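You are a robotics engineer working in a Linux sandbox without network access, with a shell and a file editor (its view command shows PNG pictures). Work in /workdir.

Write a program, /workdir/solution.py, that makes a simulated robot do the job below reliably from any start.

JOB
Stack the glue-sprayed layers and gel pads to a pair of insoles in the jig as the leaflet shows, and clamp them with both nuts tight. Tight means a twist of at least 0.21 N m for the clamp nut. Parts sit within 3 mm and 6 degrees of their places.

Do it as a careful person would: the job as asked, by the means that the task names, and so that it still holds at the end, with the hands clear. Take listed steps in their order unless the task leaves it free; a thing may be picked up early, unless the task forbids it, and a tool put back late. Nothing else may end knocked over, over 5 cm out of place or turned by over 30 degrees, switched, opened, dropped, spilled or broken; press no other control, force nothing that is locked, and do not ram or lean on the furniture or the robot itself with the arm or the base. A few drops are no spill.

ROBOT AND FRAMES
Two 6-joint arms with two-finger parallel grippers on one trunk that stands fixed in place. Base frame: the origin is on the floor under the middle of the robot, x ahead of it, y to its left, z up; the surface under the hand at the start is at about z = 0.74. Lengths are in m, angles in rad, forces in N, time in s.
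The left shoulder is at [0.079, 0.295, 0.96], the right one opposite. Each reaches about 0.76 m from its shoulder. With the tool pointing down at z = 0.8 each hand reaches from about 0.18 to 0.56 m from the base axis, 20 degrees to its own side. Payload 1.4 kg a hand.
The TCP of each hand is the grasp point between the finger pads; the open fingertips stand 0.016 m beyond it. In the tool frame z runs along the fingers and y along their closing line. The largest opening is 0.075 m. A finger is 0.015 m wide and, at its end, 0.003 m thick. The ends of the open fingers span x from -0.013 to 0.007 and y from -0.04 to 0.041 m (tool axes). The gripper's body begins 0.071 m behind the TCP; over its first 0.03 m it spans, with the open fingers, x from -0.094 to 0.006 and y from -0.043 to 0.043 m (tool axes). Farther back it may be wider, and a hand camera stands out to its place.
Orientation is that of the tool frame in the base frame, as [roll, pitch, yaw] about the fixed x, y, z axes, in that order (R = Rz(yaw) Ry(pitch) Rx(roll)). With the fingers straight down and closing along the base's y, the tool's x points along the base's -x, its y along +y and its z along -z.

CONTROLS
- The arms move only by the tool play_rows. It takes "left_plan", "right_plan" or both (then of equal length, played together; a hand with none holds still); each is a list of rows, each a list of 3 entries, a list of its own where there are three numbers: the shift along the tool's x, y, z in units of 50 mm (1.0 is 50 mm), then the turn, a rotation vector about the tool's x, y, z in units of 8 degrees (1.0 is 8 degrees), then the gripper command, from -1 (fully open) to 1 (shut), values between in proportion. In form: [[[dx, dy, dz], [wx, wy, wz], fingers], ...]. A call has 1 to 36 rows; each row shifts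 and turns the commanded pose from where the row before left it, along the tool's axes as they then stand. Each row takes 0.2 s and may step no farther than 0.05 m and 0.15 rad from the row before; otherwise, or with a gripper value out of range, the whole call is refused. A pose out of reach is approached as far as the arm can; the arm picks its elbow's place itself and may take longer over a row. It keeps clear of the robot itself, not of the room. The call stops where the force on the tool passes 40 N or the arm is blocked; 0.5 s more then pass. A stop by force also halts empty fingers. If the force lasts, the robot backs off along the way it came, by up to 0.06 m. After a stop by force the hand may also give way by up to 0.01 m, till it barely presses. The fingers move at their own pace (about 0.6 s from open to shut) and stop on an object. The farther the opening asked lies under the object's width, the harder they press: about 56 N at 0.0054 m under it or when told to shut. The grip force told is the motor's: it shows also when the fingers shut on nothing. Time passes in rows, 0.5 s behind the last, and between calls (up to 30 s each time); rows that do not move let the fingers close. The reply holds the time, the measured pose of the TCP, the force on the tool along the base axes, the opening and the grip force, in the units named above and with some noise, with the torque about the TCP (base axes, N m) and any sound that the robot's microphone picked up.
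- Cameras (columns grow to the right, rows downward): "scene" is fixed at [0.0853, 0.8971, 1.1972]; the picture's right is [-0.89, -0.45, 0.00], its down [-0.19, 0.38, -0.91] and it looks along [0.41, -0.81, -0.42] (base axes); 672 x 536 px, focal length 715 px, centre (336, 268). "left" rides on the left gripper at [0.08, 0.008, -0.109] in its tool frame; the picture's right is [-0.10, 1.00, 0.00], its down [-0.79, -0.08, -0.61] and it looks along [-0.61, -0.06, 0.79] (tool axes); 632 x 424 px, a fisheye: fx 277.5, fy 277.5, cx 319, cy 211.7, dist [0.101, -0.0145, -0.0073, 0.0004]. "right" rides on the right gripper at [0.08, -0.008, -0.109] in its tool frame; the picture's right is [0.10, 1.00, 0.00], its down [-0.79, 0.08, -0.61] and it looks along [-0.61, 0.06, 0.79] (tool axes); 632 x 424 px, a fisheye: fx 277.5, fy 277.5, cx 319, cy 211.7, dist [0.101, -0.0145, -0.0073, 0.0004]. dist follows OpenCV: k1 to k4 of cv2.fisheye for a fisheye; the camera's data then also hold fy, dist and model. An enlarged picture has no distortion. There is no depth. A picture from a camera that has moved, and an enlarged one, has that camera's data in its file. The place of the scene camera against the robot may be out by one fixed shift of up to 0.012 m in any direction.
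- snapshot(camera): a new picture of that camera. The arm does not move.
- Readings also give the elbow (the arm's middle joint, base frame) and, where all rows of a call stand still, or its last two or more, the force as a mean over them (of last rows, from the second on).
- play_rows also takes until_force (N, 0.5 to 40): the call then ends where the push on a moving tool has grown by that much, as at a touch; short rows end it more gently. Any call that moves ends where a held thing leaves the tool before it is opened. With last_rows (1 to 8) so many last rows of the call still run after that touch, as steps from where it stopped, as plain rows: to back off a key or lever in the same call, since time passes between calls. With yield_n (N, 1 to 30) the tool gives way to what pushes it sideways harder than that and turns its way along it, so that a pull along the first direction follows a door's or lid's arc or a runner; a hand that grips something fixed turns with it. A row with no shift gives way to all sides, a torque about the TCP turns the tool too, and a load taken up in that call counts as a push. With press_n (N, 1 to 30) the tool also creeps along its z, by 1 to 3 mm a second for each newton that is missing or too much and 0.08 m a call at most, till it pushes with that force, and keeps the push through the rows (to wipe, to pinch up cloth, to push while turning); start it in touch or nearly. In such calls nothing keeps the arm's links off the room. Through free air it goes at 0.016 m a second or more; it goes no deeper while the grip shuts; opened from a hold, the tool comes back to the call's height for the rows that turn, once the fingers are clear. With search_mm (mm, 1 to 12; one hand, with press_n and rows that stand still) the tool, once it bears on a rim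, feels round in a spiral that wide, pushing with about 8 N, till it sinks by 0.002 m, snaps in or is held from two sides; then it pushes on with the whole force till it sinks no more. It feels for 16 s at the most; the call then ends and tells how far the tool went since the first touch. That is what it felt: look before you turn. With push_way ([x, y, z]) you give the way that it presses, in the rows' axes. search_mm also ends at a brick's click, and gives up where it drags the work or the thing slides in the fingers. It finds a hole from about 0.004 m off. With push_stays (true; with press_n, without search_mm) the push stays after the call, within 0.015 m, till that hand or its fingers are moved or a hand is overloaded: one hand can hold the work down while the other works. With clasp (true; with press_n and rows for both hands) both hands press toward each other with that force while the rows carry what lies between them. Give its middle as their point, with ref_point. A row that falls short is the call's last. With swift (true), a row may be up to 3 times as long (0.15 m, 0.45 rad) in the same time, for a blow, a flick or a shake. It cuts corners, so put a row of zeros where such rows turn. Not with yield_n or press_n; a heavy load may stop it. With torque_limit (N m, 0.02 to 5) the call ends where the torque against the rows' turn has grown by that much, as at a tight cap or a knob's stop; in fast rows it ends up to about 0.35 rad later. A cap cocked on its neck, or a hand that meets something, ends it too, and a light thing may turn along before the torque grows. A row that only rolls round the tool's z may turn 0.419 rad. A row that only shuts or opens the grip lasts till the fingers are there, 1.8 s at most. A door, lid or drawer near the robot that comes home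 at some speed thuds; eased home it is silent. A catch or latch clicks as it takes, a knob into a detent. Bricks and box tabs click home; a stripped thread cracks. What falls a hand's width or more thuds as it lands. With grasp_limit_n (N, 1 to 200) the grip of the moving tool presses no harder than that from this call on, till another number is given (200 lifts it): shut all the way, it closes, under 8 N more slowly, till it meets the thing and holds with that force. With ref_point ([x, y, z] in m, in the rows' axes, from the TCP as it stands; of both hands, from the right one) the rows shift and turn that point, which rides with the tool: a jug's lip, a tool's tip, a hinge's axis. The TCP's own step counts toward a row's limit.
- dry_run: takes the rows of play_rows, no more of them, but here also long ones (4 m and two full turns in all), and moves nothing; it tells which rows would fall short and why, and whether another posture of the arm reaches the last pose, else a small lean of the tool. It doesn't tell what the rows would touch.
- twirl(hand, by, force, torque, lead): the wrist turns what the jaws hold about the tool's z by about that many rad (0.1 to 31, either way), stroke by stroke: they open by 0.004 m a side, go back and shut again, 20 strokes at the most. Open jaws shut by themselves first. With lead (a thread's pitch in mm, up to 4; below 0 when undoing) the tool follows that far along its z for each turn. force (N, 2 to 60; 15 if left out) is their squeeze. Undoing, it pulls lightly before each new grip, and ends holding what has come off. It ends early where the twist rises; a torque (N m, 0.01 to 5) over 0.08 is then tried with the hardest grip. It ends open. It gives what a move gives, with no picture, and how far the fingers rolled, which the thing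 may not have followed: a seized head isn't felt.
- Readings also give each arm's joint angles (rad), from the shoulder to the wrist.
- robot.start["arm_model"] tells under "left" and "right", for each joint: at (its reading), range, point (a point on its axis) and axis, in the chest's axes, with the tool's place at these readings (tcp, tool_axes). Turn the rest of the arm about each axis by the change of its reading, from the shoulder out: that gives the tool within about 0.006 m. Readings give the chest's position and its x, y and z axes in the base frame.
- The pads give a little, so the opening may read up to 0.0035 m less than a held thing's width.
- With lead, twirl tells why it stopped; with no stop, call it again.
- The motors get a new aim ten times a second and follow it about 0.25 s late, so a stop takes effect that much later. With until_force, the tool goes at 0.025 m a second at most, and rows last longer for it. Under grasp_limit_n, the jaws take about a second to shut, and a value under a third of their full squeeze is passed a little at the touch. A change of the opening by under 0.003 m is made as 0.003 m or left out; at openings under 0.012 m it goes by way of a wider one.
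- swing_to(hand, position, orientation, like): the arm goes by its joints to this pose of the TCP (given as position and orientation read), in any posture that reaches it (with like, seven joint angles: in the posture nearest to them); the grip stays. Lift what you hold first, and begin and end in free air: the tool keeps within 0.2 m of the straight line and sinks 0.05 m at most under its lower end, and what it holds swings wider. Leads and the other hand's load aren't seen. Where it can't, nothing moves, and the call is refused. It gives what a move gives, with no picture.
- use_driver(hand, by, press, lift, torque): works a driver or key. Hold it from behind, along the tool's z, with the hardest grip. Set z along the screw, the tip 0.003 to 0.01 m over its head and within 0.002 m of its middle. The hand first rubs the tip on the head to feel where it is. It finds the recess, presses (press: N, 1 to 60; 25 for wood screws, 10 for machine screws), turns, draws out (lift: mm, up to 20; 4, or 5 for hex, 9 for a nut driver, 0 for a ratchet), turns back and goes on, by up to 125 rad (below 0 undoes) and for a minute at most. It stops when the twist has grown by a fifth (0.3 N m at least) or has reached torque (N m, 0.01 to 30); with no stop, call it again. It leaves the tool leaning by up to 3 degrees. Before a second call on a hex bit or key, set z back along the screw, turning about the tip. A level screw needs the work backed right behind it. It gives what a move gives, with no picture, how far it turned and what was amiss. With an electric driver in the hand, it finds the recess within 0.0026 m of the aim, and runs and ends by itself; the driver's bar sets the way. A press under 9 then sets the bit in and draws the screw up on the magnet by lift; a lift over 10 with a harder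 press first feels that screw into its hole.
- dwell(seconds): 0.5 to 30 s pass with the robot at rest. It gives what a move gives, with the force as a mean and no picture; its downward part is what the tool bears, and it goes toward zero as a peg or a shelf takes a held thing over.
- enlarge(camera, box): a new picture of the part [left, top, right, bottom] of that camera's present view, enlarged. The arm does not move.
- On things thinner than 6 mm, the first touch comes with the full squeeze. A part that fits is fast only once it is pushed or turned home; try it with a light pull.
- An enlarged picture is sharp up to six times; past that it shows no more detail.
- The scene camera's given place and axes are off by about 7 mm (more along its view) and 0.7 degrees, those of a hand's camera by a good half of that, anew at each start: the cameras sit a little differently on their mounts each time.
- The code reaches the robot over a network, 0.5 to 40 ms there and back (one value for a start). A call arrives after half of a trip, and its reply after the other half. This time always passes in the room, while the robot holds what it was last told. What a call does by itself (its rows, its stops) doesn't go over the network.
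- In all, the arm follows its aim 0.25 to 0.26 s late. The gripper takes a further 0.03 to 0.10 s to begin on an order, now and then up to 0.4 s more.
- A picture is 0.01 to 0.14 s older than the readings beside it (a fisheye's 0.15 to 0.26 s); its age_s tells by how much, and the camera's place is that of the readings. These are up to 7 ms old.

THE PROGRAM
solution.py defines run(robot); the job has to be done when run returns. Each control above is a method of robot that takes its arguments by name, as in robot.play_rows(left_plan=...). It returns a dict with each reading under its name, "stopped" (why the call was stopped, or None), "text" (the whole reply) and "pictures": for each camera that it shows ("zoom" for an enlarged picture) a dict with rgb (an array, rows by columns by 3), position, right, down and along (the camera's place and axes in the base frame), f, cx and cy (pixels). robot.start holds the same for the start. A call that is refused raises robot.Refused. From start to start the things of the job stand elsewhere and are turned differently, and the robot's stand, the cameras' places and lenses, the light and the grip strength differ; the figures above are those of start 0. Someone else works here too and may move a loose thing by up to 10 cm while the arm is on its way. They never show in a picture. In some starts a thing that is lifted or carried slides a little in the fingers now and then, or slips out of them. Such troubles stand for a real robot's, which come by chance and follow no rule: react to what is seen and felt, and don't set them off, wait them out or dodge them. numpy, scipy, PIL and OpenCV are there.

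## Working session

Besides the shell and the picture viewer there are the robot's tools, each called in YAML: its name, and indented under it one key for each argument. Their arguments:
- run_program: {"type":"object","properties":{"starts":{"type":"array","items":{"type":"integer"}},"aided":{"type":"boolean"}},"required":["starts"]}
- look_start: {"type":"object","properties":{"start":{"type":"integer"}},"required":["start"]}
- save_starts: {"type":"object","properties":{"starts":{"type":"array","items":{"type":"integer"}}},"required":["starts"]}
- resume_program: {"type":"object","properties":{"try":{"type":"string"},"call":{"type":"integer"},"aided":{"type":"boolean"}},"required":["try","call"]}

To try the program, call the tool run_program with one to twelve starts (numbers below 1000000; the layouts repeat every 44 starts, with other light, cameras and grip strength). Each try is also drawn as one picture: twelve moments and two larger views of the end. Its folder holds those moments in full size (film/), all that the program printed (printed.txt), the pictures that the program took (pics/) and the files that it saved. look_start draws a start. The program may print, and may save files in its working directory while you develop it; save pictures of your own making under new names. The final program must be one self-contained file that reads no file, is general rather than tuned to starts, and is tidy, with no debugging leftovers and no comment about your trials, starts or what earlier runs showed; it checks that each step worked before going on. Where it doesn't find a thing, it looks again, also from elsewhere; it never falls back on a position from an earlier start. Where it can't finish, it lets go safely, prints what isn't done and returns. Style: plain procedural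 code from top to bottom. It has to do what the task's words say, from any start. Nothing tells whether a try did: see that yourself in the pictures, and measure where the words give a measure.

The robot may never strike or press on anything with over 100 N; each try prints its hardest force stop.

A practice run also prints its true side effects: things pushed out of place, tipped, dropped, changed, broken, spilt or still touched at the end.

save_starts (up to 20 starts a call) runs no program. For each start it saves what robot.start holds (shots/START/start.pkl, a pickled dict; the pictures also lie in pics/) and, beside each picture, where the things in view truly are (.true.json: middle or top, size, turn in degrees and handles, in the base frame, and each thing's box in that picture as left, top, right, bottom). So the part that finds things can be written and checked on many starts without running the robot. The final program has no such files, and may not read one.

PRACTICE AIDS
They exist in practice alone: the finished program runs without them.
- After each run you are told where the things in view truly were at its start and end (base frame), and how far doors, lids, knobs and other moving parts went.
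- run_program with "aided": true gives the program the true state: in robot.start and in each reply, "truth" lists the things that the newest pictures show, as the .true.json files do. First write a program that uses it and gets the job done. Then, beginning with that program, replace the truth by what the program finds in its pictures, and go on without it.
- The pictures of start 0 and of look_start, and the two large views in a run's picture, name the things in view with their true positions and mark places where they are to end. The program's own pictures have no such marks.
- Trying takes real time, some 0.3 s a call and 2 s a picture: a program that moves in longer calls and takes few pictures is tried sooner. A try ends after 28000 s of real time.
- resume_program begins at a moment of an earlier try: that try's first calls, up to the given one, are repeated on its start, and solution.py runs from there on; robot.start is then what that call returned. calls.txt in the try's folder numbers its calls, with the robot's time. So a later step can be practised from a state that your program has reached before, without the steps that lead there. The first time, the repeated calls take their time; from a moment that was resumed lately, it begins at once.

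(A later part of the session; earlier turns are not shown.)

```bash
cd /workdir && grep -h "PLACED bar" runs/05*/log.txt runs/04*/log.txt | cut -c1-170; grep "NUT " runs/058_start39/log.txt | cut -c1-100
```

```text
[477] PLACED bar [0.3 -1.3 -0.9 0.2 -1.5 0.4] [1.5 -3.2] 144/0.79
[525] PLACED bar [-0.0 0.5 2.9 -0.1 0.9 0.2] [1.6 4.2] 157/0.92
[482] PLACED bar [0.1 1.1 1.2 -0.2 -0.3 -0.1] [1.6 0.8] 156/0.83
[458] PLACED bar [-0.1 1.6 2.2 -0.2 0.4 -0.4] [1.6 2.7] 173/0.87
[407] PLACED bar [0.4 -1.1 2.2 0.1 0.6 -0.0] [1.3 3.1] 259/0.85
[579] PLACED bar [-0.4 -0.5 2.9 3.1 -0.1 -0.4] [3.1 2.7] 176/0.93
[517] PLACED bar [0.2 -0.5 -0.8 -0.0 -1.4 0.0] [1.4 -2.9] 170/0.84
[453] PLACED bar [-0.0 0.0 1.5 0.0 0.0 -0.2] [1.5 1.5] 148/0.86
[402] PLACED bar [0.7 -0.2 -0.8 0.0 -1.2 0.1] [1.0 -2.6] 171/0.79
[473] PLACED bar [0.5 -0.0 -1.2 -0.0 -1.6 -0.0] [1.4 -3.8] 171/0.84
[476] PLACED bar [0.3 -0.3 2.6 -0.1 0.4 -0.1] [2.0 3.2] 180/0.93
[483] PLACED bar [0.2 0.7 1.1 -0.1 -0.4 -0.1] [1.8 0.4] 170/0.89
[503] PLACED bar [0.4 0.6 0.9 -0.1 -0.4 0.1] [1.5 0.4] 173/0.84
[490] PLACED bar [0.6 0.1 3.1 0.1 1.0 -0.1] [1.6 4.7] 180/0.89
[501] PLACED bar [-0.0 -0.1 3.7 0.0 0.7 -0.0] [2.6 4.7] 178/0.86
[514] PLACED bar [0.3 -0.1 3.7 0.0 0.8 -0.0] [2.4 5.0] 180/0.88
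[527] PLACED bar [0.1 -0.1 3.9 0.0 0.8 -0.1] [2.6 5.2] 178/0.90
[539] PLACED bar [0.2 -0.5 3.7 0.1 0.8 -0.2] [2.4 5.0] 181/0.88
[552] PLACED bar [0.2 -0.6 3.9 0.1 0.9 -0.1] [2.4 5.3] 180/0.90
[566] PLACED bar [0.2 -0.2 2.7 -0.0 0.4 -0.4] [2.1 3.2] 179/0.84
[468] PLACED bar [0.2 1.1 -1.0 -0.1 -1.2 -0.2] [1.0 -2.9] 178/0.80
[451] PLACED bar [-0.1 -0.8 -0.1 0.0 -1.0 0.0] [1.5 -1.7] 175/0.89
[483] PLACED bar [0.3 -0.5 1.7 -0.0 0.4 0.1] [1.0 2.3] 186/0.91
[455] PLACED bar [0.5 -0.9 1.5 0.1 0.1 0.1] [1.3 1.7] 176/0.94
[456] PLACED bar [0.4 -1.7 0.6 0.3 -0.5 0.0] [1.3 -0.2] 177/0.90
[596] PLACED bar [0.5 1.0 -1.6 -0.3 -2.0 -0.3] [1.6 -4.8] 169/0.82
[493] PLACED bar [0.3 0.1 -3.2 -0.1 -1.5 0.0] [-0.8 -5.5] 178/0.88
[495] PLACED bar [0.4 0.5 0.7 -0.1 -1.1 0.2] [2.5 -1.1] 150/0.82
[519] PLACED bar [0.5 -0.2 0.8 -0.1 -1.0 -0.2] [2.3 -0.7] 243/0.88
[544] PLACED bar [0.5 -0.1 -0.2 -0.1 -1.3 0.2] [1.9 -2.3] 180/0.86
[584] PLACED bar [0.4 0.6 1.0 -0.2 -0.9 0.2] [2.4 -0.4] 166/0.84
[481] PLACED bar [-0.0 -1.0 -0.0 0.2 -1.0 -0.1] [1.6 -1.6] 166/0.86
[489] PLACED bar [0.1 0.7 -0.9 -0.1 -1.3 -0.4] [1.2 -2.9] 173/0.89
[465] PLACED bar [0.4 -0.3 1.6 0.1 0.5 -0.2] [0.9 2.4] 175/0.87
[491] PLACED bar [0.3 0.5 0.3 -0.2 -0.6 -0.5] [1.3 -0.7] 173/0.84
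[397] PLACED bar [0.1 1.7 1.3 -0.2 -0.4 -0.2] [1.9 0.8] 171/0.86
[434] PLACED bar [0.4 -0.0 1.1 -0.3 -0.1 0.2] [1.3 0.9] 228/0.86
[401] PLACED bar [0.6 0.7 2.4 -0.1 0.8 -0.0] [1.2 3.6] 164/0.90
[491] PLACED bar [0.1 -0.9 1.1 0.2 -0.4 0.0] [1.7 0.4] 167/0.85
[368] PLACED bar [0.4 0.2 2.2 -0.0 0.8 0.1] [0.9 3.5] 177/0.86
[446] PLACED bar [-0.1 0.8 1.3 -0.1 -0.5 -0.2] [2.1 0.6] 193/0.69
[578] PLACED bar [0.1 0.5 2.4 0.5 0.8 0.2] [1.1 3.6] 255/0.80
[527] PLACED bar [0.1 0.6 -0.4 -0.1 -0.9 -0.2] [1.0 -1.8] 171/0.81
[471] PLACED bar [0.2 -0.5 -0.6 0.1 -0.9 0.5] [0.9 -2.0] 170/0.79
[525] PLACED bar [0.1 -1.7 0.1 0.2 -0.3 0.4] [0.5 -0.3] 248/0.85
[508] PLACED bar [-0.2 1.4 1.5 -0.2 -0.1 -0.3] [1.7 1.4] 178/0.88
[463] PLACED bar [0.3 -0.5 0.2 0.2 -0.6 0.4] [1.2 -0.8] 170/0.85
[479] PLACED bar [0.3 -0.9 0.9 0.0 -0.3 -0.3] [1.4 0.4] 163/0.85
[492] PLACED bar [0.7 -0.2 -0.3 0.0 -1.0 -0.0] [1.2 -1.9] 177/0.86
[458] PLACED bar [0.2 -0.9 2.4 0.2 0.6 0.1] [1.5 3.4] 174/0.88
[410] PLACED bar [0.1 0.7 1.1 -0.1 -0.0 0.1] [1.1 1.1] 174/0.86
[491] PLACED bar [0.2 -0.8 1.3 0.0 -0.2 -0.1] [1.7 1.0] 251/0.80
[554] PLACED bar [-0.4 -0.5 1.5 4.3 1.1 0.2] [-0.1 3.2] 180/0.73
[505] PLACED bar [0.1 0.6 -0.7 -0.1 -1.4 -0.1] [1.5 -2.8] 167/0.89
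[739] PLACED bar [0.9 0.1 2.2 -0.0 0.2 -0.2] [1.9 2.5] 180/0.87
[440] PLACED bar [-0.0 -0.3 -0.2 0.1 -0.8 0.2] [1.0 -1.5] 169/0.70
[604] PLACED bar [-0.6 0.2 0.8 -0.1 -0.4 0.3] [1.4 0.3] 250/0.89
[458] PLACED bar [0.3 0.2 1.1 -0.0 -0.4 -0.1] [1.7 0.4] 172/0.94
[482] PLACED bar [-0.0 0.0 1.2 -0.0 -0.3 0.1] [1.7 0.7] 181/0.87
[485] PLACED bar [0.0 0.8 0.4 -0.1 -1.0 -0.0] [1.9 -1.1] 173/0.90
[400] PLACED bar [0.3 0.2 1.7 -0.0 0.5 -0.2] [1.0 2.4] 174/0.88
[621] PLACED bar [1.1 0.9 1.5 -0.1 0.5 -0.2] [0.7 2.2] 182/0.86
[432] PLACED bar [0.3 -0.7 0.9 0.1 -0.2 0.2] [1.3 0.5] 163/0.84
[463] PLACED bar [0.3 0.8 1.2 -0.2 -0.2 0.0] [1.5 0.8] 163/0.87
[519] PLACED bar [0.2 0.5 1.3 -0.0 0.2 -0.3] [1.1 1.6] 176/0.90
[479] PLACED bar [0.5 0.8 6.5 -0.1 3.7 0.5] [0.6 12.4] 182/0.73
[441] PLACED bar [0.6 -1.1 1.0 0.1 -0.3 0.0] [1.5 0.5] 168/0.85
[498] PLACED bar [-0.0 1.1 1.0 -0.2 -0.1 -0.3] [1.2 0.9] 171/0.87
[501] PLACED bar [0.6 -1.7 -0.8 0.3 -1.5 -0.1] [1.5 -3.1] 167/0.81
[549] PLACED bar [0.2 -1.8 1.3 0.2 -0.0 -0.0] [1.3 1.3] 172/0.90
[479] PLACED bar [0.9 -0.4 0.0 0.0 -0.8 -0.2] [1.3 -1.2] 183/0.84
[602] NUT 133/0.83 [-0.1 0.0 55.0] [499 -25.3] 3.01 0.82 40.42
[607] NUT 133/0.92 [-0.2 0.1 53.9] [499 -25.0] 3.13 0.94 39.99
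[612] NUT 139/0.92 [-0.1 0.1 53.3] [499 -24.9] 3.13 0.82 39.91
[617] NUT 133/0.87 [-0.2 0.1 52.6] [499 -24.8] 3.16 0.71 39.85
[622] NUT 133/0.93 [-0.2 0.1 51.9] [499 -24.8] 3.17 0.56 39.69
[627] NUT 139/0.90 [-0.1 0.1 51.3] [499 -24.8] 3.14 0.42 39.70
[632] NUT 133/0.97 [-0.1 0.1 50.5] [499 -24.8] 3.17 0.40 39.48
[637] NUT 139/0.99 [-0.1 0.1 49.6] [499 -24.7] 3.18 0.27 39.44
[643] NUT 266/0.99 [-0.3 -0.1 49.3] [500 -24.8] 3.12 0.06 39.44
[650] NUT 266/0.97 [-0.2 -0.0 48.8] [500 -24.8] 3.10 0.19 39.34
[672] NUT 133/0.82 [-0.1 -0.2 54.3] [499 -24.3] 3.01 0.58 38.93
[677] NUT 133/0.91 [-0.0 -0.1 53.5] [499 -24.1] 3.01 0.56 38.97
[682] NUT 133/0.91 [-0.1 -0.2 53.1] [499 -24.1] 2.99 0.62 38.96
[687] NUT 133/0.82 [-0.1 -0.1 52.4] [500 -24.0] 2.99 0.59 39.15
[692] NUT 133/0.93 [-0.1 -0.2 51.5] [500 -24.1] 2.93 0.57 39.27
[698] NUT 133/0.92 [-0.0 -0.1 50.8] [500 -24.1] 2.89 0.67 39.22
[703] NUT 133/0.95 [-0.0 -0.2 50.3] [500 -24.0] 2.88 0.81 39.27
[708] NUT 133/0.92 [-0.0 -0.2 49.9] [500 -24.0] 2.89 0.82 39.44
[715] NUT 266/0.96 [0.3 -0.4 49.3] [500 -24.3] 2.73 1.83 39.39
[723] NUT 266/0.97 [-0.1 -0.4 49.0] [500 -24.3] 2.81 2.21 39.61
[730] NUT 266/0.98 [-0.0 -0.3 48.9] [500 -24.4] 2.88 2.16 39.63
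[736] NUT 266/0.97 [-0.2 0.6 48.6] [500 -25.3] 3.07 0.98 38.07
[740] NUT 266/0.97 [-0.2 -0.1 48.9] [500 -24.9] 3.19 0.78 38.65
[747] NUT 278/0.97 [-0.1 -0.1 48.4] [500 -24.8] 3.18 0.54 38.89
[754] NUT 266/0.98 [-0.1 -0.0 48.0] [500 -24.8] 3.16 0.39 39.04
[760] NUT 266/0.92 [-0.1 -0.1 49.2] [500 -24.3] 2.96 0.60 39.46
[764] NUT 266/0.97 [-0.1 -0.4 49.0] [500 -24.2] 2.91 0.77 39.68
[771] NUT 266/0.95 [-0.2 -0.3 48.2] [500 -24.4] 2.87 0.72 39.74
[778] NUT 266/0.95 [0.1 -0.2 47.8] [500 -24.3] 2.85 0.68 39.85
[784] NUT 266/0.98 [-0.2 0.2 47.7] [500 -25.0] 2.92 0.93 38.48
[788] NUT 266/0.96 [-0.3 0.0 47.9] [500 -24.8] 3.11 0.62 38.87
[795] NUT 242/0.98 [-0.1 0.1 47.6] [500 -24.9] 3.15 0.40 38.97
[802] NUT 262/0.98 [-0.2 0.1 47.3] [500 -24.8] 3.13 0.38 38.90
[808] NUT 266/0.97 [-0.0 -0.1 47.7] [499 -24.5] 2.83 0.65 39.14
[812] NUT 262/0.98 [0.2 -0.4 47.6] [499 -24.3] 2.86 1.21 38.77
[819] NUT 266/0.95 [-0.0 -0.2 47.8] [498 -24.2] 2.85 0.78 38.83
[834] NUT 270/0.96 [-0.3 0.0 47.1] [497 -25.3] 2.92 0.98 37.83
[838] NUT 139/0.99 [1.1 -0.9 48.3] [499 -24.9] 2.98 0.66 38.35
[845] NUT 258/0.98 [-0.3 0.4 47.1] [498 -25.9] 3.09 0.79 37.95
[856] NUT 278/0.93 [-0.1 -0.2 47.8] [498 -24.4] 2.91 0.82 38.27
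[860] NUT 266/0.97 [-0.2 -0.3 47.6] [497 -24.3] 2.94 0.68 38.38
```

```bash
cd /workdir && cat src/arm.py
```

```text
# ---------------------------------------------------------------- where the arms truly are

ARMS = {}
THINGS = {}
TIP = np.array([0, 0, 15.1 * MM])
TRAIL = np.array([7.8, 25.0, 11.0, 11.5, 12.0, 11.0]) * 1e-3
DROOP = np.array([0.4, -2.7, -3.6, 0.5, 0.0, -0.6]) * 1e-3
WIND_UP = np.array([0.1, 0.045, 0.01, 0.08, 0.17, 0.1])
BACKLASH = np.array([2.8, 0, 0, 0, 0, 0]) * 1e-3
STIFFNESS = np.array([80, 80, 80, 10, 10, 10.0])
WEIGHT = {"block": 0.9, "bar": 1.1, "nut": 0.6}
WRIST_SAG = 0.012
WRIST_LAG = np.array([0, 0, 0, 0.45, 0.45, 0.45])
# Errors of an arm: joint offsets, its mounting against the table, the camera's mounting on the hand.
ERROR_SPREAD = np.r_[[0.01, 0.015, 0.015, 0.035, 0.035, 0.025], [0.02, 0.02, 0.005, 0.01, 0.02, 0.05],
                     [0.004] * 3, [0.006] * 3]


class Unfinished(Exception):
    """A step that can't be completed."""


class Mishap(Exception):
    """An attempt that went wrong and can be made again."""


def new_arm(hand, reply, view):
    """The record of an arm, from a reading and a picture taken at rest."""
    q = read_joints(reply, hand)
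    return {"joints": q, "command": q, "way": np.zeros(6), "adrift": False, "width": 0.075, "opening": 0.075,
            "errors": np.zeros(18), "rest": np.eye(4), "sightings": [], "fingers": (np.zeros(6), np.zeros((6, 6))),
            "lens": view, "mount": inverse(forward(hand, q)[0]) @ view["pose"], "holds": None}


def sag(q):
    return -WRIST_SAG * np.array([0, 0, 0, np.sin(q[1:4].sum()), np.sin(q[4]), 0])


def link_angles(hand):
    """The read joint angles, corrected for what gives between the motors and the links."""
    q = ARMS[hand]["joints"]
    lag = ARMS[hand]["command"] - q
    return q + sag(q) - WIND_UP * lag - BACKLASH * np.tanh(lag / 0.003)


def arm_stand(hand):
    return displaced(frame(ARM_BASE[hand]), ARMS[hand]["errors"][6:12]) @ frame(-ARM_BASE[hand])


def camera_mount(hand):
    return displaced(ARMS[hand]["mount"], ARMS[hand]["errors"][12:])


def modelled_tool(hand, angles):
    return arm_stand(hand) @ forward(hand, angles + ARMS[hand]["errors"][:6])[0]


def tool_pose(hand):
    return ARMS[hand]["rest"] @ modelled_tool(hand, link_angles(hand))


def joints_for(hand, pose, margin=0.05):
    """The joint readings at which the tool truly stands at the pose, or None."""
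    q = solve_arm(hand, inverse(ARMS[hand]["rest"] @ arm_stand(hand)) @ pose, margin)
    if q is None:
        return None
    q = q - ARMS[hand]["errors"][:6] - sag(q)
    return q if within_limits(q, margin) and not meets_trunk(hand, forward(hand, q)[0], margin / 4) else None


def reached_by(hand, pose):
    q = joints_for(hand, pose, 0.025)
    if q is None:
        raise Mishap(f"the {hand} hand doesn't reach {np.round(pose[:3, 3], 3)}")
    return q


def calibrate(hand):
    """Fits the arm's errors to the camera poses that its pictures have shown."""
    arm = ARMS[hand]
    seen_mount, sureness = arm["fingers"]
    noise = np.array([0.4 * MM] * 3 + [0.0012] * 3)
    for scale in (1000, 30, 5, 3):
        H, g = np.diag(ERROR_SPREAD ** -2), -arm["errors"] / ERROR_SPREAD ** 2
        H[12:, 12:] += sureness
        g[12:] += sureness @ (seen_mount - arm["errors"][12:])
        for angles, seen in arm["sightings"]:
            tool, J = forward(hand, angles + arm["errors"][:6])
            tool = arm_stand(hand) @ tool
            camera = tool @ camera_mount(hand)
            A = np.hstack([lever(camera[:3, 3] - tool[:3, 3]) @ J, lever(camera[:3, 3] - ARM_BASE[hand]),
                           np.kron(np.eye(2), tool[:3, :3])]) / noise[:, None]
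            error = difference(seen, camera) / noise
            weight = 1 / (1 + np.mean(error ** 2) / scale ** 2)
            H += weight * A.T @ A
            g += weight * A.T @ error
        arm["errors"] = arm["errors"] + np.linalg.solve(H, g)
    arm["rest"] = np.eye(4)


# ---------------------------------------------------------------- moving

def kind_of(name):
    return name.split()[-1]


def carried_by(name):
    """The thing and all that rests on it."""
    return [name] + [n for other in THINGS if THINGS[other]["on"] == name for n in carried_by(other)]


def shift_thing(name, motion):
    for each in carried_by(name):
        THINGS[each]["pose"] = motion @ THINGS[each]["pose"]


def note_joints(hand, q):
    arm = ARMS[hand]
    arm["joints"] = q
    if arm["holds"]:
        THINGS[arm["holds"]]["pose"] = tool_pose(hand) @ arm["grip"]


def note_reply(reply):
    for hand in HANDS:
        ARMS[hand]["width"] = reply[hand + "_gripper_width"]
        note_joints(hand, read_joints(reply, hand))
    return reply


def way_length(hand, a, b, parts=1):
    """How far (m) the tool goes between two sets of joint angles; a turn counts as the way of a point 0.33 m out."""
    poses = [forward(hand, q)[0] for q in np.linspace(a, b, parts + 1)]
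    steps = np.array([difference(B, A) for A, B in zip(poses, poses[1:])]).reshape(-1, 2, 3)
    return parts * np.max(np.linalg.norm(steps, axis=2) * [1, 0.333])


def rows_between(hand, a, b, swift=False):
    """Joint commands from a to b in as few rows as are allowed."""
    return list(np.linspace(a, b, 2 + int(way_length(hand, a, b) / (0.144 if swift else 0.048)))[1:])


def eased(hand, a, b, pace):
    """Joint angles from a to b, at most pace (m) apart, slowing down so that the arm doesn't swing past b."""
    length = way_length(hand, a, b, 5)
    for count in range(1, 400):
        k = np.minimum(np.arange(count), 9)
        steps = np.minimum(pace, np.minimum(0.006 * 2.5 ** k, 0.0015 * 2.0 ** k[::-1]))
        if steps.sum() >= length:
            break
    return [a + share * (b - a) for share in np.cumsum(steps)[:-1] / steps.sum()] + [b]


def trail(q):
    """How far friction keeps each joint behind its command; it grows with the weight that the joint bears."""
    reach = 0.264 * np.sin(q[1]) + 0.2 * np.cos(q[1] + q[2] - 0.24) - 0.055 * np.sin(q[1:4].sum())
    return TRAIL + [0, 0.063 * (reach - 0.376), 0, 0.01 * (abs(np.sin(q[1:4].sum())) - 0.26), 0, 0]


def give(hand, q, force):
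    """How far the joints give where the fingertips push with the force (N, base axes)."""
    T, J = forward(hand, q)
    return (lever(T[:3, :3] @ TIP) @ J)[:3].T @ force / STIFFNESS


def at_rest(hand, q):
    """The command that leaves the joints at q, in the middle of their friction."""
    weight = WEIGHT.get(kind_of(ARMS[hand]["holds"] or "nothing"), 0)
    return q + DROOP + give(hand, q, [0, 0, weight])


def lead(hand, path, loads=None, swift=False):
    """Joint commands under which the joints follow the path in spite of their friction and the slow wrist."""
    path = np.array([path[0], *path, path[-1], path[-1]])
    way, commands = np.zeros(6), [ARMS[hand]["command"]]
    for before, q, after, load in zip(path, path[1:], path[2:], loads or 0 * path):
        step = np.where(np.any(q != before), q - before, after - q)
        way = np.where(step == 0, way, np.sign(step))
        aim = at_rest(hand, q) + load + way * trail(q) + WRIST_LAG * (after - before) / 2
        commands += rows_between(hand, commands[-1], aim, swift)
    ARMS[hand]["way"] = way
    return commands[1:]


def plan(hand, stops):
    """Joint commands through the stops, (pose, m per row) each."""
    path = [link_angles(hand)]
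    if any(np.linalg.norm((pose - tool_pose(hand))[:3, 3]) > 0.1 for pose, _ in stops):
        ARMS[hand]["rest"] = np.eye(4)
    for pose, pace in stops:
        goal = reached_by(hand, pose)
        goal = np.where(np.abs(goal - path[-1]) < 0.001, path[-1], goal)
        path += path[-1:] * (len(path) > 1) + eased(hand, path[-1], goal, pace)
    return lead(hand, path)


def play(robot, commands, **options):
    """Plays joint commands for one hand or both."""
    count = max(len(each) for each in commands.values())
    plans = {}
    for hand, each in commands.items():
        poses = [forward(hand, q)[0] for q in [ARMS[hand]["command"], *each] + each[-1:] * (count - len(each))]
        steps = [inverse(A) @ B for A, B in zip(poses, poses[1:])]
        fingers = float(np.clip(1 - ARMS[hand]["opening"] / 0.0375, -1, 1))
        plans[hand] = [[(T[:3, 3] / 0.05).round(9).tolist(), (turn_vector(T[:3, :3]) / (8 * DEG)).round(9).tolist(),
                        fingers] for T in steps]
        ARMS[hand]["command"] = each[-1]
    for first in range(0, count, 36):
        reply = robot.play_rows(**{hand + "_plan": rows[first:first + 36] for hand, rows in plans.items()}, **options)
        note_reply(reply)
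        if reply["stopped"] or "out of reach" in reply["text"]:
            for hand, arm in ARMS.items():
                arm.update(adrift=True, command=arm["joints" if hand in commands else "command"])
            raise Mishap(reply["stopped"] or "the arm fell short of a pose")
    return reply


def move_hands(robot, ways, **options):
    return play(robot, {hand: plan(hand, stops) for hand, stops in ways.items()}, **options)


def move(robot, hand, *stops, **options):
    return move_hands(robot, {hand: stops}, **options)


def nudge(robot, hand, goal, rows=1):
    """A short move that goes on from the present command, and so keeps what that is off by."""
    arm, q = ARMS[hand], link_angles(hand)
    step = reached_by(hand, goal) - q
    way = np.where(np.abs(step) < 0.0012, arm["way"], np.sign(step))
    start = arm["command"] + 0.9 * (way - arm["way"]) * trail(q)
    commands = rows_between(hand, arm["command"], start + step / rows)
    arm["way"] = way
    return play(robot, {hand: commands + [start + step * min(k / rows, 1) for k in range(2, rows + 3)]})


def bearing(hand, steps):
    """Joint commands through the steps, (pose, force in base axes) each, with the fingertips pushing that hard."""
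    path = [link_angles(hand)] + [reached_by(hand, pose) for pose, _ in steps]
    loads = [give(hand, q, force) for q, (_, force) in zip(path[1:], steps)]
    return lead(hand, path, loads[:1] + loads + loads[-1:])


def bear(robot, hand, steps):
    return play(robot, {hand: bearing(hand, steps)})


def set_fingers(robot, hand, opening, **options):
    """Moves the fingers while the arm rests on its friction."""
    ARMS[hand].update(opening=opening, way=np.zeros(6))
    commands = rows_between(hand, ARMS[hand]["command"], at_rest(hand, link_angles(hand)))
    return play(robot, {hand: commands + commands[-1:] * 3}, **options)


def swing(robot, hand, q):
    """Sets the arm's command anew, by its joints."""
    T = forward(hand, q)[0]
    reply = robot.swing_to(hand=hand, position=T[:3, 3].tolist(),
                           orientation=Rotation.from_matrix(T[:3, :3]).as_euler("xyz").tolist())
    ARMS[hand].update(command=q, adrift=False)
    note_reply(reply)
```

```bash
cd /workdir && cat src/handle.py; cat mock.py; grep -n "JIG AT\|MISHAP\|UNFIN" runs/058_start64/log.txt runs/055_start20/log.txt | cut -c1-200; ls -d runs/*start16 runs/*start60
```

```text
# ---------------------------------------------------------------- picking up and letting go

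TIP_HALF = 5.5 * MM
# Where the sides of a sole are parallel: x and y (mm) and their direction (degrees).
WAIST, HEEL = (-34, -3.5, 9.5), (-60, -7, 5.5)
# The opening read in the grip (mm), the room added for going down round the thing (mm) and the squeeze (N).
GRIPS = {"board": (48.3, 12, 10), "foam": (48.3, 12, 10), "cover": (48.3, 12, 10), "block": (47.5, 18, 40),
         "heel": (27.2, 13, 15), "arch": (15.2, 13, 15), "ball": (31.2, 13, 15), "toe": (19.2, 13, 15),
         "bar": (21, 15, 45), "nut": (28, 15, 30)}


def tips_at(place, tilt):
    """The tool pose with the fingertips' middle over the place, their lowest corner level with it."""
    lean = frame((0, 0, TIP_HALF * abs(np.sin(tilt))), pointing(0, tilt))
    return place @ lean @ frame(-TIP)


def pitched(pose, x, angle):
    """The pose with its far end raised by turning it about its own point x."""
    return pose @ frame((x, 0, 0), turn((0, -angle, 0))) @ frame((-x, 0, 0))


def offset(name, pose):
    """Shift (mm) and turn (degrees) of a thing from a pose, in the axes of that pose."""
    return difference(inverse(pose) @ THINGS[name]["pose"], np.eye(4)) / loose(MM, DEG)


def reaches(hand, poses, margin=0.07):
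    """Whether the hand gets to these poses from above."""
    return all(joints_for(hand, raised(pose, dz), margin) is not None for pose in poses for dz in (0, 0.05))


def least_tilted(hand, point, headings, way, least=0):
    """The least tilted tool pose with the fingertips at the point, from which the hand can go on along the way."""
    for margin, heading, tilt in product((0.07, 0.04), headings, range(least, 48, 2)):
        pose = tips_at(flat(*point, heading), tilt * DEG)
        if reaches(hand, [pose, frame(way) @ pose], margin):
            return pose
    raise Mishap(f"the {hand} hand doesn't reach {np.round(point, 3)}")


def obstacles(name):
    """Points (x, y, z, radius) on the pins and the upper rims of all else that is near a thing."""
    rows = []
    for thing in [THINGS[other] for other in THINGS if other != name]:
        for x, y, radius, z0, z1 in thing["shape"]["rods"]:
            rows += [[*apply(thing["pose"], (x, y, z)), radius] for z in np.arange(z1 - radius, z0, -3 * MM)]
        for part in thing["shape"]["slabs"]:
            rows += [[*point, -1.5 * MM] for point in apply(thing["pose"], part["points"] + [0, 0, part["z"][1]])]
    rows = np.array(rows)
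    return rows[np.linalg.norm(rows[:, :3] - middle_of(name), axis=1) < 0.13]


def snag(name, tool, others):
    """How deep (mm) the fingers, opened round the thing with the tool there, would run into the obstacles."""
    width, room, _ = GRIPS[kind_of(name)]
    x, y, z = (apply(inverse(tool), others[:, :3]) - TIP).T / MM
    depths = np.min([-z, 5.5 - x, x + 5.5 - 0.9 * z, np.abs(y) - width / 2 - 3,
                     (width + room) / 2 + 3 - 0.27 * z - np.abs(y)], axis=0)
    return np.max(depths + others[:, 3] / MM, initial=0)


def awkwardness(hand, name, tool, others):
    """What speaks against taking a thing with the tool there, in degrees of tilt.

    That is a snag for the fingers, a nearly straight elbow, or an earlier miss from about the same pose.
    """
    q = joints_for(hand, tool, 0.04)
    if q is None:
        return np.inf
    tried = sum(np.linalg.norm(difference(tool, pose) / loose(0.015, 0.2)) < 1
                for pose in THINGS[name].get("tried", []))
    return 20 * snag(name, tool, others) + 25 * max(-0.63 - q[2], 0) + 20 * tried


def choose_grasp(hand, name, places, goals):
    """The handiest tool pose, at one of the places in the thing's frame, that can bring it to the goals.

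    Also returns the twist that the closing fingers give the thing where they can't stand square to it.
    """
    others, choices = obstacles(name), []
    for rank, place in enumerate(places):
        pivot, step = (np.eye(4), 25) if is_round(name) else (place, 6)
        for count in range(-3, 4):
            twist = pivot @ flat(0, 0, 0, count * step * DEG) @ inverse(pivot)
            for tilt in range(0, 48, 2):
                grasp = tips_at(place, tilt * DEG)
                cost = awkwardness(hand, name, THINGS[name]["pose"] @ twist @ grasp, others)
                choices.append((cost + tilt + 16 * abs(count) + 55 * (rank // 2), grasp, twist))
    choices.sort(key=lambda choice: choice[0])
    for margin in (0.07, 0.04):
        for cost, grasp, twist in choices:
            if reaches(hand, [pose @ grasp for pose in [THINGS[name]["pose"] @ twist, *goals]], margin):
                LOG('grasp', name, np.arccos(-grasp[2, 2]) / DEG, yaw_of(twist) / DEG, apply(grasp, TIP)[0] / MM, cost)
                return grasp, twist
    raise Mishap(f"the {hand} hand can't reach the {name} and its place")


def feels(hand, name):
    return abs(ARMS[hand]["width"] / MM - GRIPS[kind_of(name)][0]) < (2.5 if is_small(name) else 5)


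def confirm(robot, hand, name):
    """Measures where a lying thing is, and loses it if it has been moved away."""
    spread = lying(2 * MM, 1e-6 if is_round(name) and kind_of(name) != "nut" else 0.03)
    view = look(robot, hand, {name: spread})
    refit(view, name, THINGS[name]["pose"], 6 * spread * (spread > 1e-5), spread)
    LOG('BEFORE', name, view["seen"][name])
    if not shows(view, name):
        lose(name)
        raise Mishap(f"the {name} isn't where it was")


def pick(robot, hand, name, grasp, twist=np.eye(4)):
    """Takes a thing, with the tool at the grasp (a pose in the thing's frame)."""
    arm, thing = ARMS[hand], THINGS[name]
    width, room, squeeze = GRIPS[kind_of(name)]
    above = raised(thing["pose"] @ twist @ grasp, thing["shape"]["slabs"][0]["z"][1] + 0.012)
    thing.setdefault("tried", []).append(thing["pose"] @ twist @ grasp)
    travel(robot, hand, above, (width + room) * MM)
    confirm(robot, hand, name)
    move(robot, hand, (thing["pose"] @ twist @ grasp, SLOW))
    settle(robot, hand, thing["pose"] @ twist @ grasp, (1.5, 1.6, 0.8) if is_small(name) else (4, 2.5, 1.5))
    set_fingers(robot, hand, 0, grasp_limit_n=squeeze)
    LOG('GRIP', name, arm["width"] * 1000)
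    if not feels(hand, name):
        set_fingers(robot, hand, (width + room) * MM)
        lose(name)
        raise Mishap(f"the fingers missed the {name}")
    grip = inverse(tool_pose(hand)) @ thing["pose"] @ twist
    arm.update(holds=name, grasp=grasp, grip=frame((0, -apply(grip @ grasp, TIP)[1], 0)) @ grip)
    thing.update(on=hand, tried=[])
    if "taken from" not in thing or np.abs(offset(name, THINGS["jig"]["pose"])[:2]).max() > 115:
        thing["taken from"] = thing["pose"] @ twist


def holding_at(hand, pose):
    """The tool pose that puts the held thing at the pose."""
    return pose @ inverse(ARMS[hand]["grip"])


def square_up(hand):
    """Keeps of a held thing's turn in the grip only what the two flat fingers leave free."""
    arm = ARMS[hand]
    top = np.array([0, 0, THINGS[arm["holds"]]["shape"]["slabs"][0]["z"][1]])
    kept = turn_vector((arm["grasp"] @ arm["grip"])[:3, :3]) * [kind_of(arm["holds"]) in PAD_SIZE, 1, 0]
    arm["grip"] = frame(apply(arm["grip"], top), arm["grasp"][:3, :3].T @ turn(kept)) @ frame(-top)
    note_joints(hand, arm["joints"])


def check_load(robot, hand, beside=None):
    """Measures how the held thing sits in the fingers, also where it has slid in them."""
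    arm, name = ARMS[hand], ARMS[hand]["holds"]
    pad = kind_of(name) in PAD_SIZE
    grip, spread = arm["grip"], loose(1 * MM, 0.06) if pad else loose(2 * MM, 0.03)
    view = look(robot, hand, {name: spread, **(beside or {})}, zoom=middle_of(name) if pad else None)
    if not shows(view, name, 0.9 if pad else 0.7):
        pivot = tool_pose(hand) @ frame(0.8 * TIP)
        guesses, THINGS[name]["pose"] = [THINGS[name]["pose"]], tool_pose(hand) @ grip
        for extent in ([0.003, 0.001, 0.002, 0.05, 0.08, 0.03], [0.012, 0.002, 0.006, 0.1, 0.3, 0.1]):
            guesses.append(search([view], THINGS, [name], pivot, extent, 3000)[0] @ THINGS[name]["pose"])
        view["seen"][name] = (view["seen"][name][0], best_fit(view, name, guesses, spread, (7, 4, 3)))
        trust_view(view)
    if is_small(name) or name == "bar":
        square_up(hand)
    LOG('LOAD', name, view["seen"][name], difference(arm["grip"] @ arm["grasp"] @ frame(TIP), frame(TIP)) / loose(MM, DEG), arm["width"] * 1000)
    if not (feels(hand, name) and shows(view, name, 0.45)):
        raise Mishap(f"the {name} doesn't sit right in the fingers")
    return view


def let_go(robot, hand, support=None, room=8):
    name = ARMS[hand]["holds"]
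    THINGS[name]["on"], ARMS[hand]["holds"] = support, None
    set_fingers(robot, hand, min(ARMS[hand]["width"] + room * MM, 0.075))


def put_down(robot, hand, pose):
    """Sets the held thing down on the table or a tray."""
    name = ARMS[hand]["holds"]
    travel(robot, hand, holding_at(hand, raised(pose, 0.02)))
    check_load(robot, hand)
    move(robot, hand, (holding_at(hand, raised(pose, -1 * MM)), SLOW))
    LOG('PUT', name, offset(name, pose))
    let_go(robot, hand, room=14)
    THINGS[name]["pose"] = frame(np.r_[THINGS[name]["pose"][:2, 3], pose[2, 3]], pose[:3, :3])


def put_back(robot, hand):
    """Lets go of the held thing where it last lay outside the jig."""
    name = ARMS[hand]["holds"]
    travel(robot, hand, raised(THINGS[name]["taken from"] @ ARMS[hand]["grasp"], 2 * MM))
    let_go(robot, hand, room=14)
    lose(name)
import dev,sys
from dev import *
G=dev.__dict__
class R:
    class Refused(Exception): pass
    def dwell(s,**k): return {}
def play_(robot,commands,**o):
    for h,c in commands.items(): ARMS[h]['command']=c[-1];note_joints(h,c[-1])
    return {h+k:[0,0,1] for h in HANDS for k in('_force','_moment')}
class Seen(dict):
    def __missing__(s,k): return (100,1.0)
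def locate_(robot,hand,name):
    t=THINGS[name]
    if 'sought at' in t:
        p=t.pop('sought at');j=HOME[0]
        t['pose']=t['taken from'] if 'taken from' in t else {'bar':flat(j[0]-0.15,j[1],TABLE,np.pi/2),'left nut':flat(j[0]-0.17,j[1]+0.135,TABLE),'right nut':flat(j[0]-0.19,j[1]-0.02,TABLE)}[name]
N={'strokes':0}
def nut_height_(robot,hand,name):
    THINGS[name].update(on='jig',pose=flat(*stud_top(hand)[:2],TABLE+0.047));N[hand]=np.round(np.array(stroke_range(hand))/DEG);return 47
def stroke_(robot,hand,name,heading,tilt,careful): circle(robot,hand,name,heading,tilt,0.26);return False
msgs=[];tilts=[]
def LOG_(*a):
    if a[0] in('MISHAP','UNFINISHED'): msgs.append(str(a[1]))
    if a[0]=='grasp': tilts.append('%s%s%d%s%s%s'%(a[1][0],a[1].split()[-1][:2],round(a[2]),'/%d'%round(a[3]) if round(a[3]) else '','H' if a[4]<-50 else '','(%d)'%a[5] if a[5]>a[2]+6 else ''))
def flush_(robot,hand,name):
    THINGS[name].update(on=name.split()[0]+' foam',pose=seat(name));touching(hand,name,middle_of(name)+[0.016,0,0]);return True
G.update(swing=lambda r,h,q:ARMS[h].update(adrift=False),play=play_,lead=lambda hand,path,loads=None,swift=False:list(path),at_rest=lambda h,q:q,sag=lambda q:0*q,trail=lambda q:0*q,note_reply=lambda r:r,
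  look=lambda *a,**k:{'seen':Seen()},check_load=lambda *a,**k:None,watch_bar=lambda *a:None,locate=locate_,is_flush=flush_,nut_height=nut_height_,feels=lambda *a:True,
  refind_jig=lambda *r:None,LOG=LOG_,CHECK=lambda *a:None,stroke=stroke_,survey=lambda r:None,print=lambda *a:None)
HOME=[0]
cases=[(x,y,a) for a in eval(sys.argv[1]) for x,y in eval(sys.argv[2])]
for x,y,a in cases:
    THINGS.clear();msgs.clear();tilts.clear();HOME[0]=(x,y);N.clear()
    for h in HANDS:
        q=solve_arm(h,tool_at((0.35,0.3*SIDE[h],0.9)))
        ARMS[h]={"joints": q, "command": q, "way": np.zeros(6), "adrift": False, "width": 0.075, "opening": 0.075,"errors": np.zeros(18), "rest": np.eye(4),"holds":None}
        add_tray(h);shift_thing(h+' tray',frame((x+0.04-0.59,y-0.006*SIDE[h],0)))
    THINGS['jig']={'shape':jig_shape(),'pose':flat(x,y,TABLE,a*DEG),'on':None}
    G['run'](R())
    print(x,y,a,'FAIL '+str(list(dict.fromkeys(msgs))[:3]) if msgs else 'ok',N.get('left'),N.get('right'),' '.join(tilts) if len(sys.argv)>3 else '')
runs/058_start64/log.txt:100:[115] JIG AT [350 -88.2] -176.98 683/0.89
runs/058_start64/log.txt:116:[131] MISHAP the left board isn't where it was
runs/058_start64/log.txt:719:[878] MISHAP the left hand doesn't reach [ 0.21 -0.    0.74]
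runs/058_start64/log.txt:720:[879] MISHAP the left hand doesn't reach [ 0.21 -0.    0.74]
runs/058_start64/log.txt:721:[880] MISHAP the left hand doesn't reach [ 0.21 -0.    0.74]
runs/058_start64/log.txt:722:[881] MISHAP the left hand doesn't reach [ 0.21 -0.    0.74]
runs/058_start64/log.txt:723:[882] MISHAP the left hand doesn't reach [ 0.21 -0.    0.74]
runs/058_start64/log.txt:724:[883] MISHAP the left hand doesn't reach [ 0.21 -0.    0.74]
runs/058_start64/log.txt:725:[884] MISHAP the left hand doesn't reach [ 0.21 -0.    0.74]
runs/058_start64/log.txt:726:[885] MISHAP the left hand doesn't reach [ 0.21 -0.    0.74]
runs/058_start64/log.txt:727:[886] MISHAP the left hand doesn't reach [ 0.21 -0.    0.74]
runs/058_start64/log.txt:728:[887] MISHAP the left hand doesn't reach [ 0.21 -0.    0.74]
runs/058_start64/log.txt:729:[887] UNFINISHED the jig isn't in place
runs/046_start16
runs/048_start16
runs/050_start60grep: runs/055_start20/log.txt: No such file or directory
```

```bash
cd /workdir && diff -r src /tmp/src057 && echo same; cat src/shapes.py | sed -n 1,139p; ./py.sh mock.py "[180,-177,-94]" "[(0.47,-0.088),(0.5,0.0),(0.53,0.05)]"
```

```text
same


# ---------------------------------------------------------------- shapes of the kit (mm, for the left foot)

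TABLE = 0.7395
SOLE = np.array([
    (-95.75, -6.01), (-94.35, -14.82), (-89.33, -22.34), (-82.32, -28.01), (-72.84, -31.49), (-60.52, -32.11),
    (-47.26, -30.32), (-31.86, -27.45), (-17.52, -25.88), (-4.23, -26.48), (11.13, -29.01), (26.37, -32.23),
    (41.92, -34.8), (54.08, -34.83), (66.03, -32.26), (79.62, -26.82), (87.69, -21.31), (92.92, -14.42),
    (95.44, -6.1), (95.4, 2.84), (91.32, 12.08), (84.45, 19.16), (74.53, 25.97), (63.47, 30.89),
    (50.5, 34.09), (37.17, 35.12), (23.85, 34.18), (8.45, 31.37), (-7.78, 27.25), (-23.94, 23),
    (-40.35, 19.73), (-54.8, 18.44), (-70.33, 16.86), (-81.02, 13.5), (-89.22, 7.59), (-93.7, 1.43)])
CUT_OUTS = {"heel": (-66.37, -7.36), "arch": (-14.38, -0.15), "ball": (35.64, 0.56), "toe": (72.68, -1.5)}
PAD_SIZE = {"heel": (28, 28), "arch": (42, 16), "ball": (32, 32), "toe": (20, 20)}
PAD_PLAY = 0.4
PAD_POSTS = {"heel": (-128.3, 119), "arch": (-196.3, 129), "ball": (-201.3, 79), "toe": (-131.3, 72)}
NEST = (0.2, 52.15)
LINE_OUT = -0.58
PINS = np.array([(91.0, 70.8), (91.4, 29.1), (39.6, 91.25), (41.2, 13.3), (-91.5, 63.3), (-91.7, 27.2)])
STUD_Y, STUD_TOP, PLATE_TOP, PIN_TOP = 103.0, 63.6, 14.0, 34.0
TRAY_BOX = (-233.6, 101.4, -160.5, 149.1)
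TRAY_TOP, RAIL_TOP, POST_TOP = 9.0, 17.0, 16.0
BAR_SIZE = (232, 21.6, 8)
BAR_HOLE = 10.0
NUT_WIDTH, NUT_HEIGHT, NUT_BORE, BOSS_WIDTH, BOSS_HEIGHT = 30, 16, 8.55, 18, 6
HEAD_MIDDLE = (NUT_HEIGHT + BOSS_HEIGHT) / 2 * MM
THICK = {"board": 3, "foam": 5, "cover": 3, "block": 14, "heel": 5, "arch": 5, "ball": 5, "toe": 5}
FINGER_BACK = [(5.57, 3.3, 11.62), (5.51, 5.74, -1.99), (5.68, 7.66, -13.19), (5.86, 10.0, -19.28),
               (5.49, 13.97, -27.95), (6.57, 18.17, -40.19), (8.74, 22.59, -54.3)]
FINGER_FRONT = [(4.0, -0.05, 13.74), (-5.18, -0.05, 13.67), (-10.68, -0.05, 7.78), (-18.2, -0.04, -0.7),
                (-33.61, 1.0, -17.88), (-45.81, 1.84, -31.28)]
FINGER_END = [(5.14, 0.12, 13.89), (5.69, 2.47, 14.28)]


def oval(x, y, length, width):
    angle = np.linspace(0, 2 * np.pi, 48, endpoint=False) + np.pi / 48
    return np.column_stack([x + width / 2 * np.cos(angle) + np.sign(np.cos(angle)) * (length - width) / 2,
                            y + width / 2 * np.sin(angle)])


def box(x0, x1, y0, y1):
    return np.array([(x0, y0), (x1, y0), (x1, y1), (x0, y1)], float)


def mirrored(loop, side):
    return (np.asarray(loop, float) * [1, side])[::side]


def sole_loop():
    ring = np.vstack([SOLE, SOLE[:1]])
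    way = np.r_[0, np.cumsum(np.linalg.norm(np.diff(ring, axis=0), axis=1))]
    return CubicSpline(way, ring, bc_type="periodic")(np.linspace(0, way[-1], 400, endpoint=False))


def grown(loop, by):
    return loop + by * unit(np.roll(loop, -1, 0) - np.roll(loop, 1, 0))[:, ::-1] * [1, -1]


def walk(loop, step):
    """Evenly spaced points (m) of a closed loop (mm) and its directions there."""
    ring = np.vstack([loop, loop[:1]])
    way = np.r_[0, np.cumsum(np.linalg.norm(np.diff(ring, axis=0), axis=1))]
    count = max(int(way[-1] / step), 24)
    at = (np.arange(count) + 0.5) * way[-1] / count
    before, here, after = [np.column_stack([np.interp(at + d, way, ring[:, 0]), np.interp(at + d, way, ring[:, 1]),
                                            0 * at]) for d in (-0.4, 0, 0.4)]
    return here * MM, unit(after - before)


def slab(loop, z0, z1, holes=(), step=3.0, blunt=0.1):
    """An upright prism: points of its rims, and a raster of its footprint for sight lines."""
    rims = [walk(loop, step)] + [walk(hole[::-1], step) for hole in holes]
    corner = loop.min(0) - 2
    filled = np.zeros(((loop.max(0) + 2 - corner) * 4).astype(int)[::-1], np.uint8)
    for k, ring in enumerate([loop, *holes]):
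        cv2.fillPoly(filled, [np.round((ring - corner) * 4).astype(np.int32)], int(k == 0))
    return {"points": np.vstack([r[0] for r in rims]), "along": np.vstack([r[1] for r in rims]),
            "z": (z0 * MM, z1 * MM), "corner": corner * MM, "blunt": blunt * MM,
            "depth": cv2.distanceTransform(filled, cv2.DIST_L2, 5) * MM / 4}


def shape(slabs, rods=(), lines=()):
    """rods: (x, y, radius, z0, z1) of upright pins; lines: (points, directions, whether printed) of other edges."""
    return {"slabs": slabs, "rods": np.reshape(rods, (-1, 5)) * MM, "lines": lines}


def part_shape(kind, side):
    if kind in PAD_SIZE:
        return shape([slab(oval(0, 0, *PAD_SIZE[kind]), 0, THICK[kind], step=1.5)])
    holes = [oval(*CUT_OUTS[pad], *np.add(PAD_SIZE[pad], 2 * PAD_PLAY)) for pad in PAD_SIZE] if kind == "foam" else []
    return shape([slab(mirrored(sole_loop(), side), 0, THICK[kind], [mirrored(hole, side) for hole in holes], 2.5)])


def tray_shape(side):
    return shape([slab(mirrored(box(*TRAY_BOX), side), 0, TRAY_TOP - 0.8, step=8, blunt=1.0)])


def jig_shape():
    pins = [(x, y * side, 2.5, PLATE_TOP, PIN_TOP) for x, y in PINS for side in (1, -1)]
    studs = [(0, STUD_Y * side, 4, PLATE_TOP, STUD_TOP) for side in (1, -1)]
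    outlines = [walk(mirrored(grown(sole_loop(), LINE_OUT) + NEST, side), 3.0) for side in (1, -1)]
    lines = [(points + [0, 0, PLATE_TOP * MM], along, True) for points, along in outlines]
    ends = [walk(oval(0, STUD_Y * side, 6, 6), 1.0) for side in (1, -1)]
    lines += [(points + [0, 0, STUD_TOP * MM], along, False) for points, along in ends]
    return shape([slab(box(-115, 115, -118, 118), 0, PLATE_TOP - 0.8, step=4, blunt=0.7)], pins + studs, lines)


def bar_shape():
    length, width, height = BAR_SIZE
    holes = [oval(STUD_Y * side, 0, BAR_HOLE, BAR_HOLE) for side in (1, -1)]
    return shape([slab(box(-length / 2, length / 2, -width / 2, width / 2), 0, height, holes, 2.5)])


def nut_shape():
    angle = (np.arange(12) + 0.5) * 30 * DEG
    head = NUT_WIDTH / 2 * np.column_stack([np.cos(angle), np.sin(angle)])
    return shape([slab(head, BOSS_HEIGHT, NUT_HEIGHT, [oval(0, 0, NUT_BORE, NUT_BORE)], 1.2),
                  slab(oval(0, 0, BOSS_WIDTH, BOSS_WIDTH), 0, BOSS_HEIGHT + 3, step=1.2)])


def fingers_shape(width):
    """The outlines of both fingers as the hand's camera sees them, in the tool frame."""
    lines = []
    for side in (1, -1):
        for corners in (FINGER_BACK, FINGER_FRONT, FINGER_END):
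            corners = (np.array(corners) * MM + [0, width / 2, 0]) * [1, side, 1]
            lines += [(np.linspace(a, b, 13)[1::2], np.tile(unit(b - a), (6, 1)), False)
                      for a, b in zip(corners, corners[1:])]
    return shape([], lines=lines)


def tray_place(kind, side):
    """Where a part belongs on its tray, in the tray's frame."""
    if kind in PAD_POSTS:
        x, y = PAD_POSTS[kind]
        return flat(x * MM, y * side * MM, POST_TOP * MM)
    if kind == "block":
        return flat(-162.4 * MM, -55.4 * side * MM, TRAY_TOP * MM, side * np.pi / 2)
    return flat(0, {"board": -0.1, "foam": 0, "cover": 0.1}[kind] * side, RAIL_TOP * MM)
0.47 -0.088 180 ok [   0. -140.   50.] [  0. -74. 116.] 
0.5 0.0 180 ok [   0. -127.   63.] [  0. -63. 127.] 
0.53 0.05 180 ok [   0. -118.   72.] [  0. -59. 131.] 
0.47 -0.088 -177 ok [   0. -140.   50.] [  0. -75. 115.] 
0.5 0.0 -177 ok [   0. -128.   62.] [  0. -63. 127.] 
0.53 0.05 -177 ok [   0. -119.   71.] [  0. -59. 131.] 
0.47 -0.088 -94 FAIL ["the right hand doesn't reach [ 0.215 -0.169  0.74 ]", "the jig isn't in place"] [   0. -159.   31.] [  0. -67. 123.] 
0.5 0.0 -94 FAIL ["the right hand doesn't reach [ 0.215 -0.081  0.74 ]", "the jig isn't in place"] [   0. -152.   38.] [  8. -58. 132.] 
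0.53 0.05 -94 ok [   8. -127.   63.] [  0. -35. 155.] 
```

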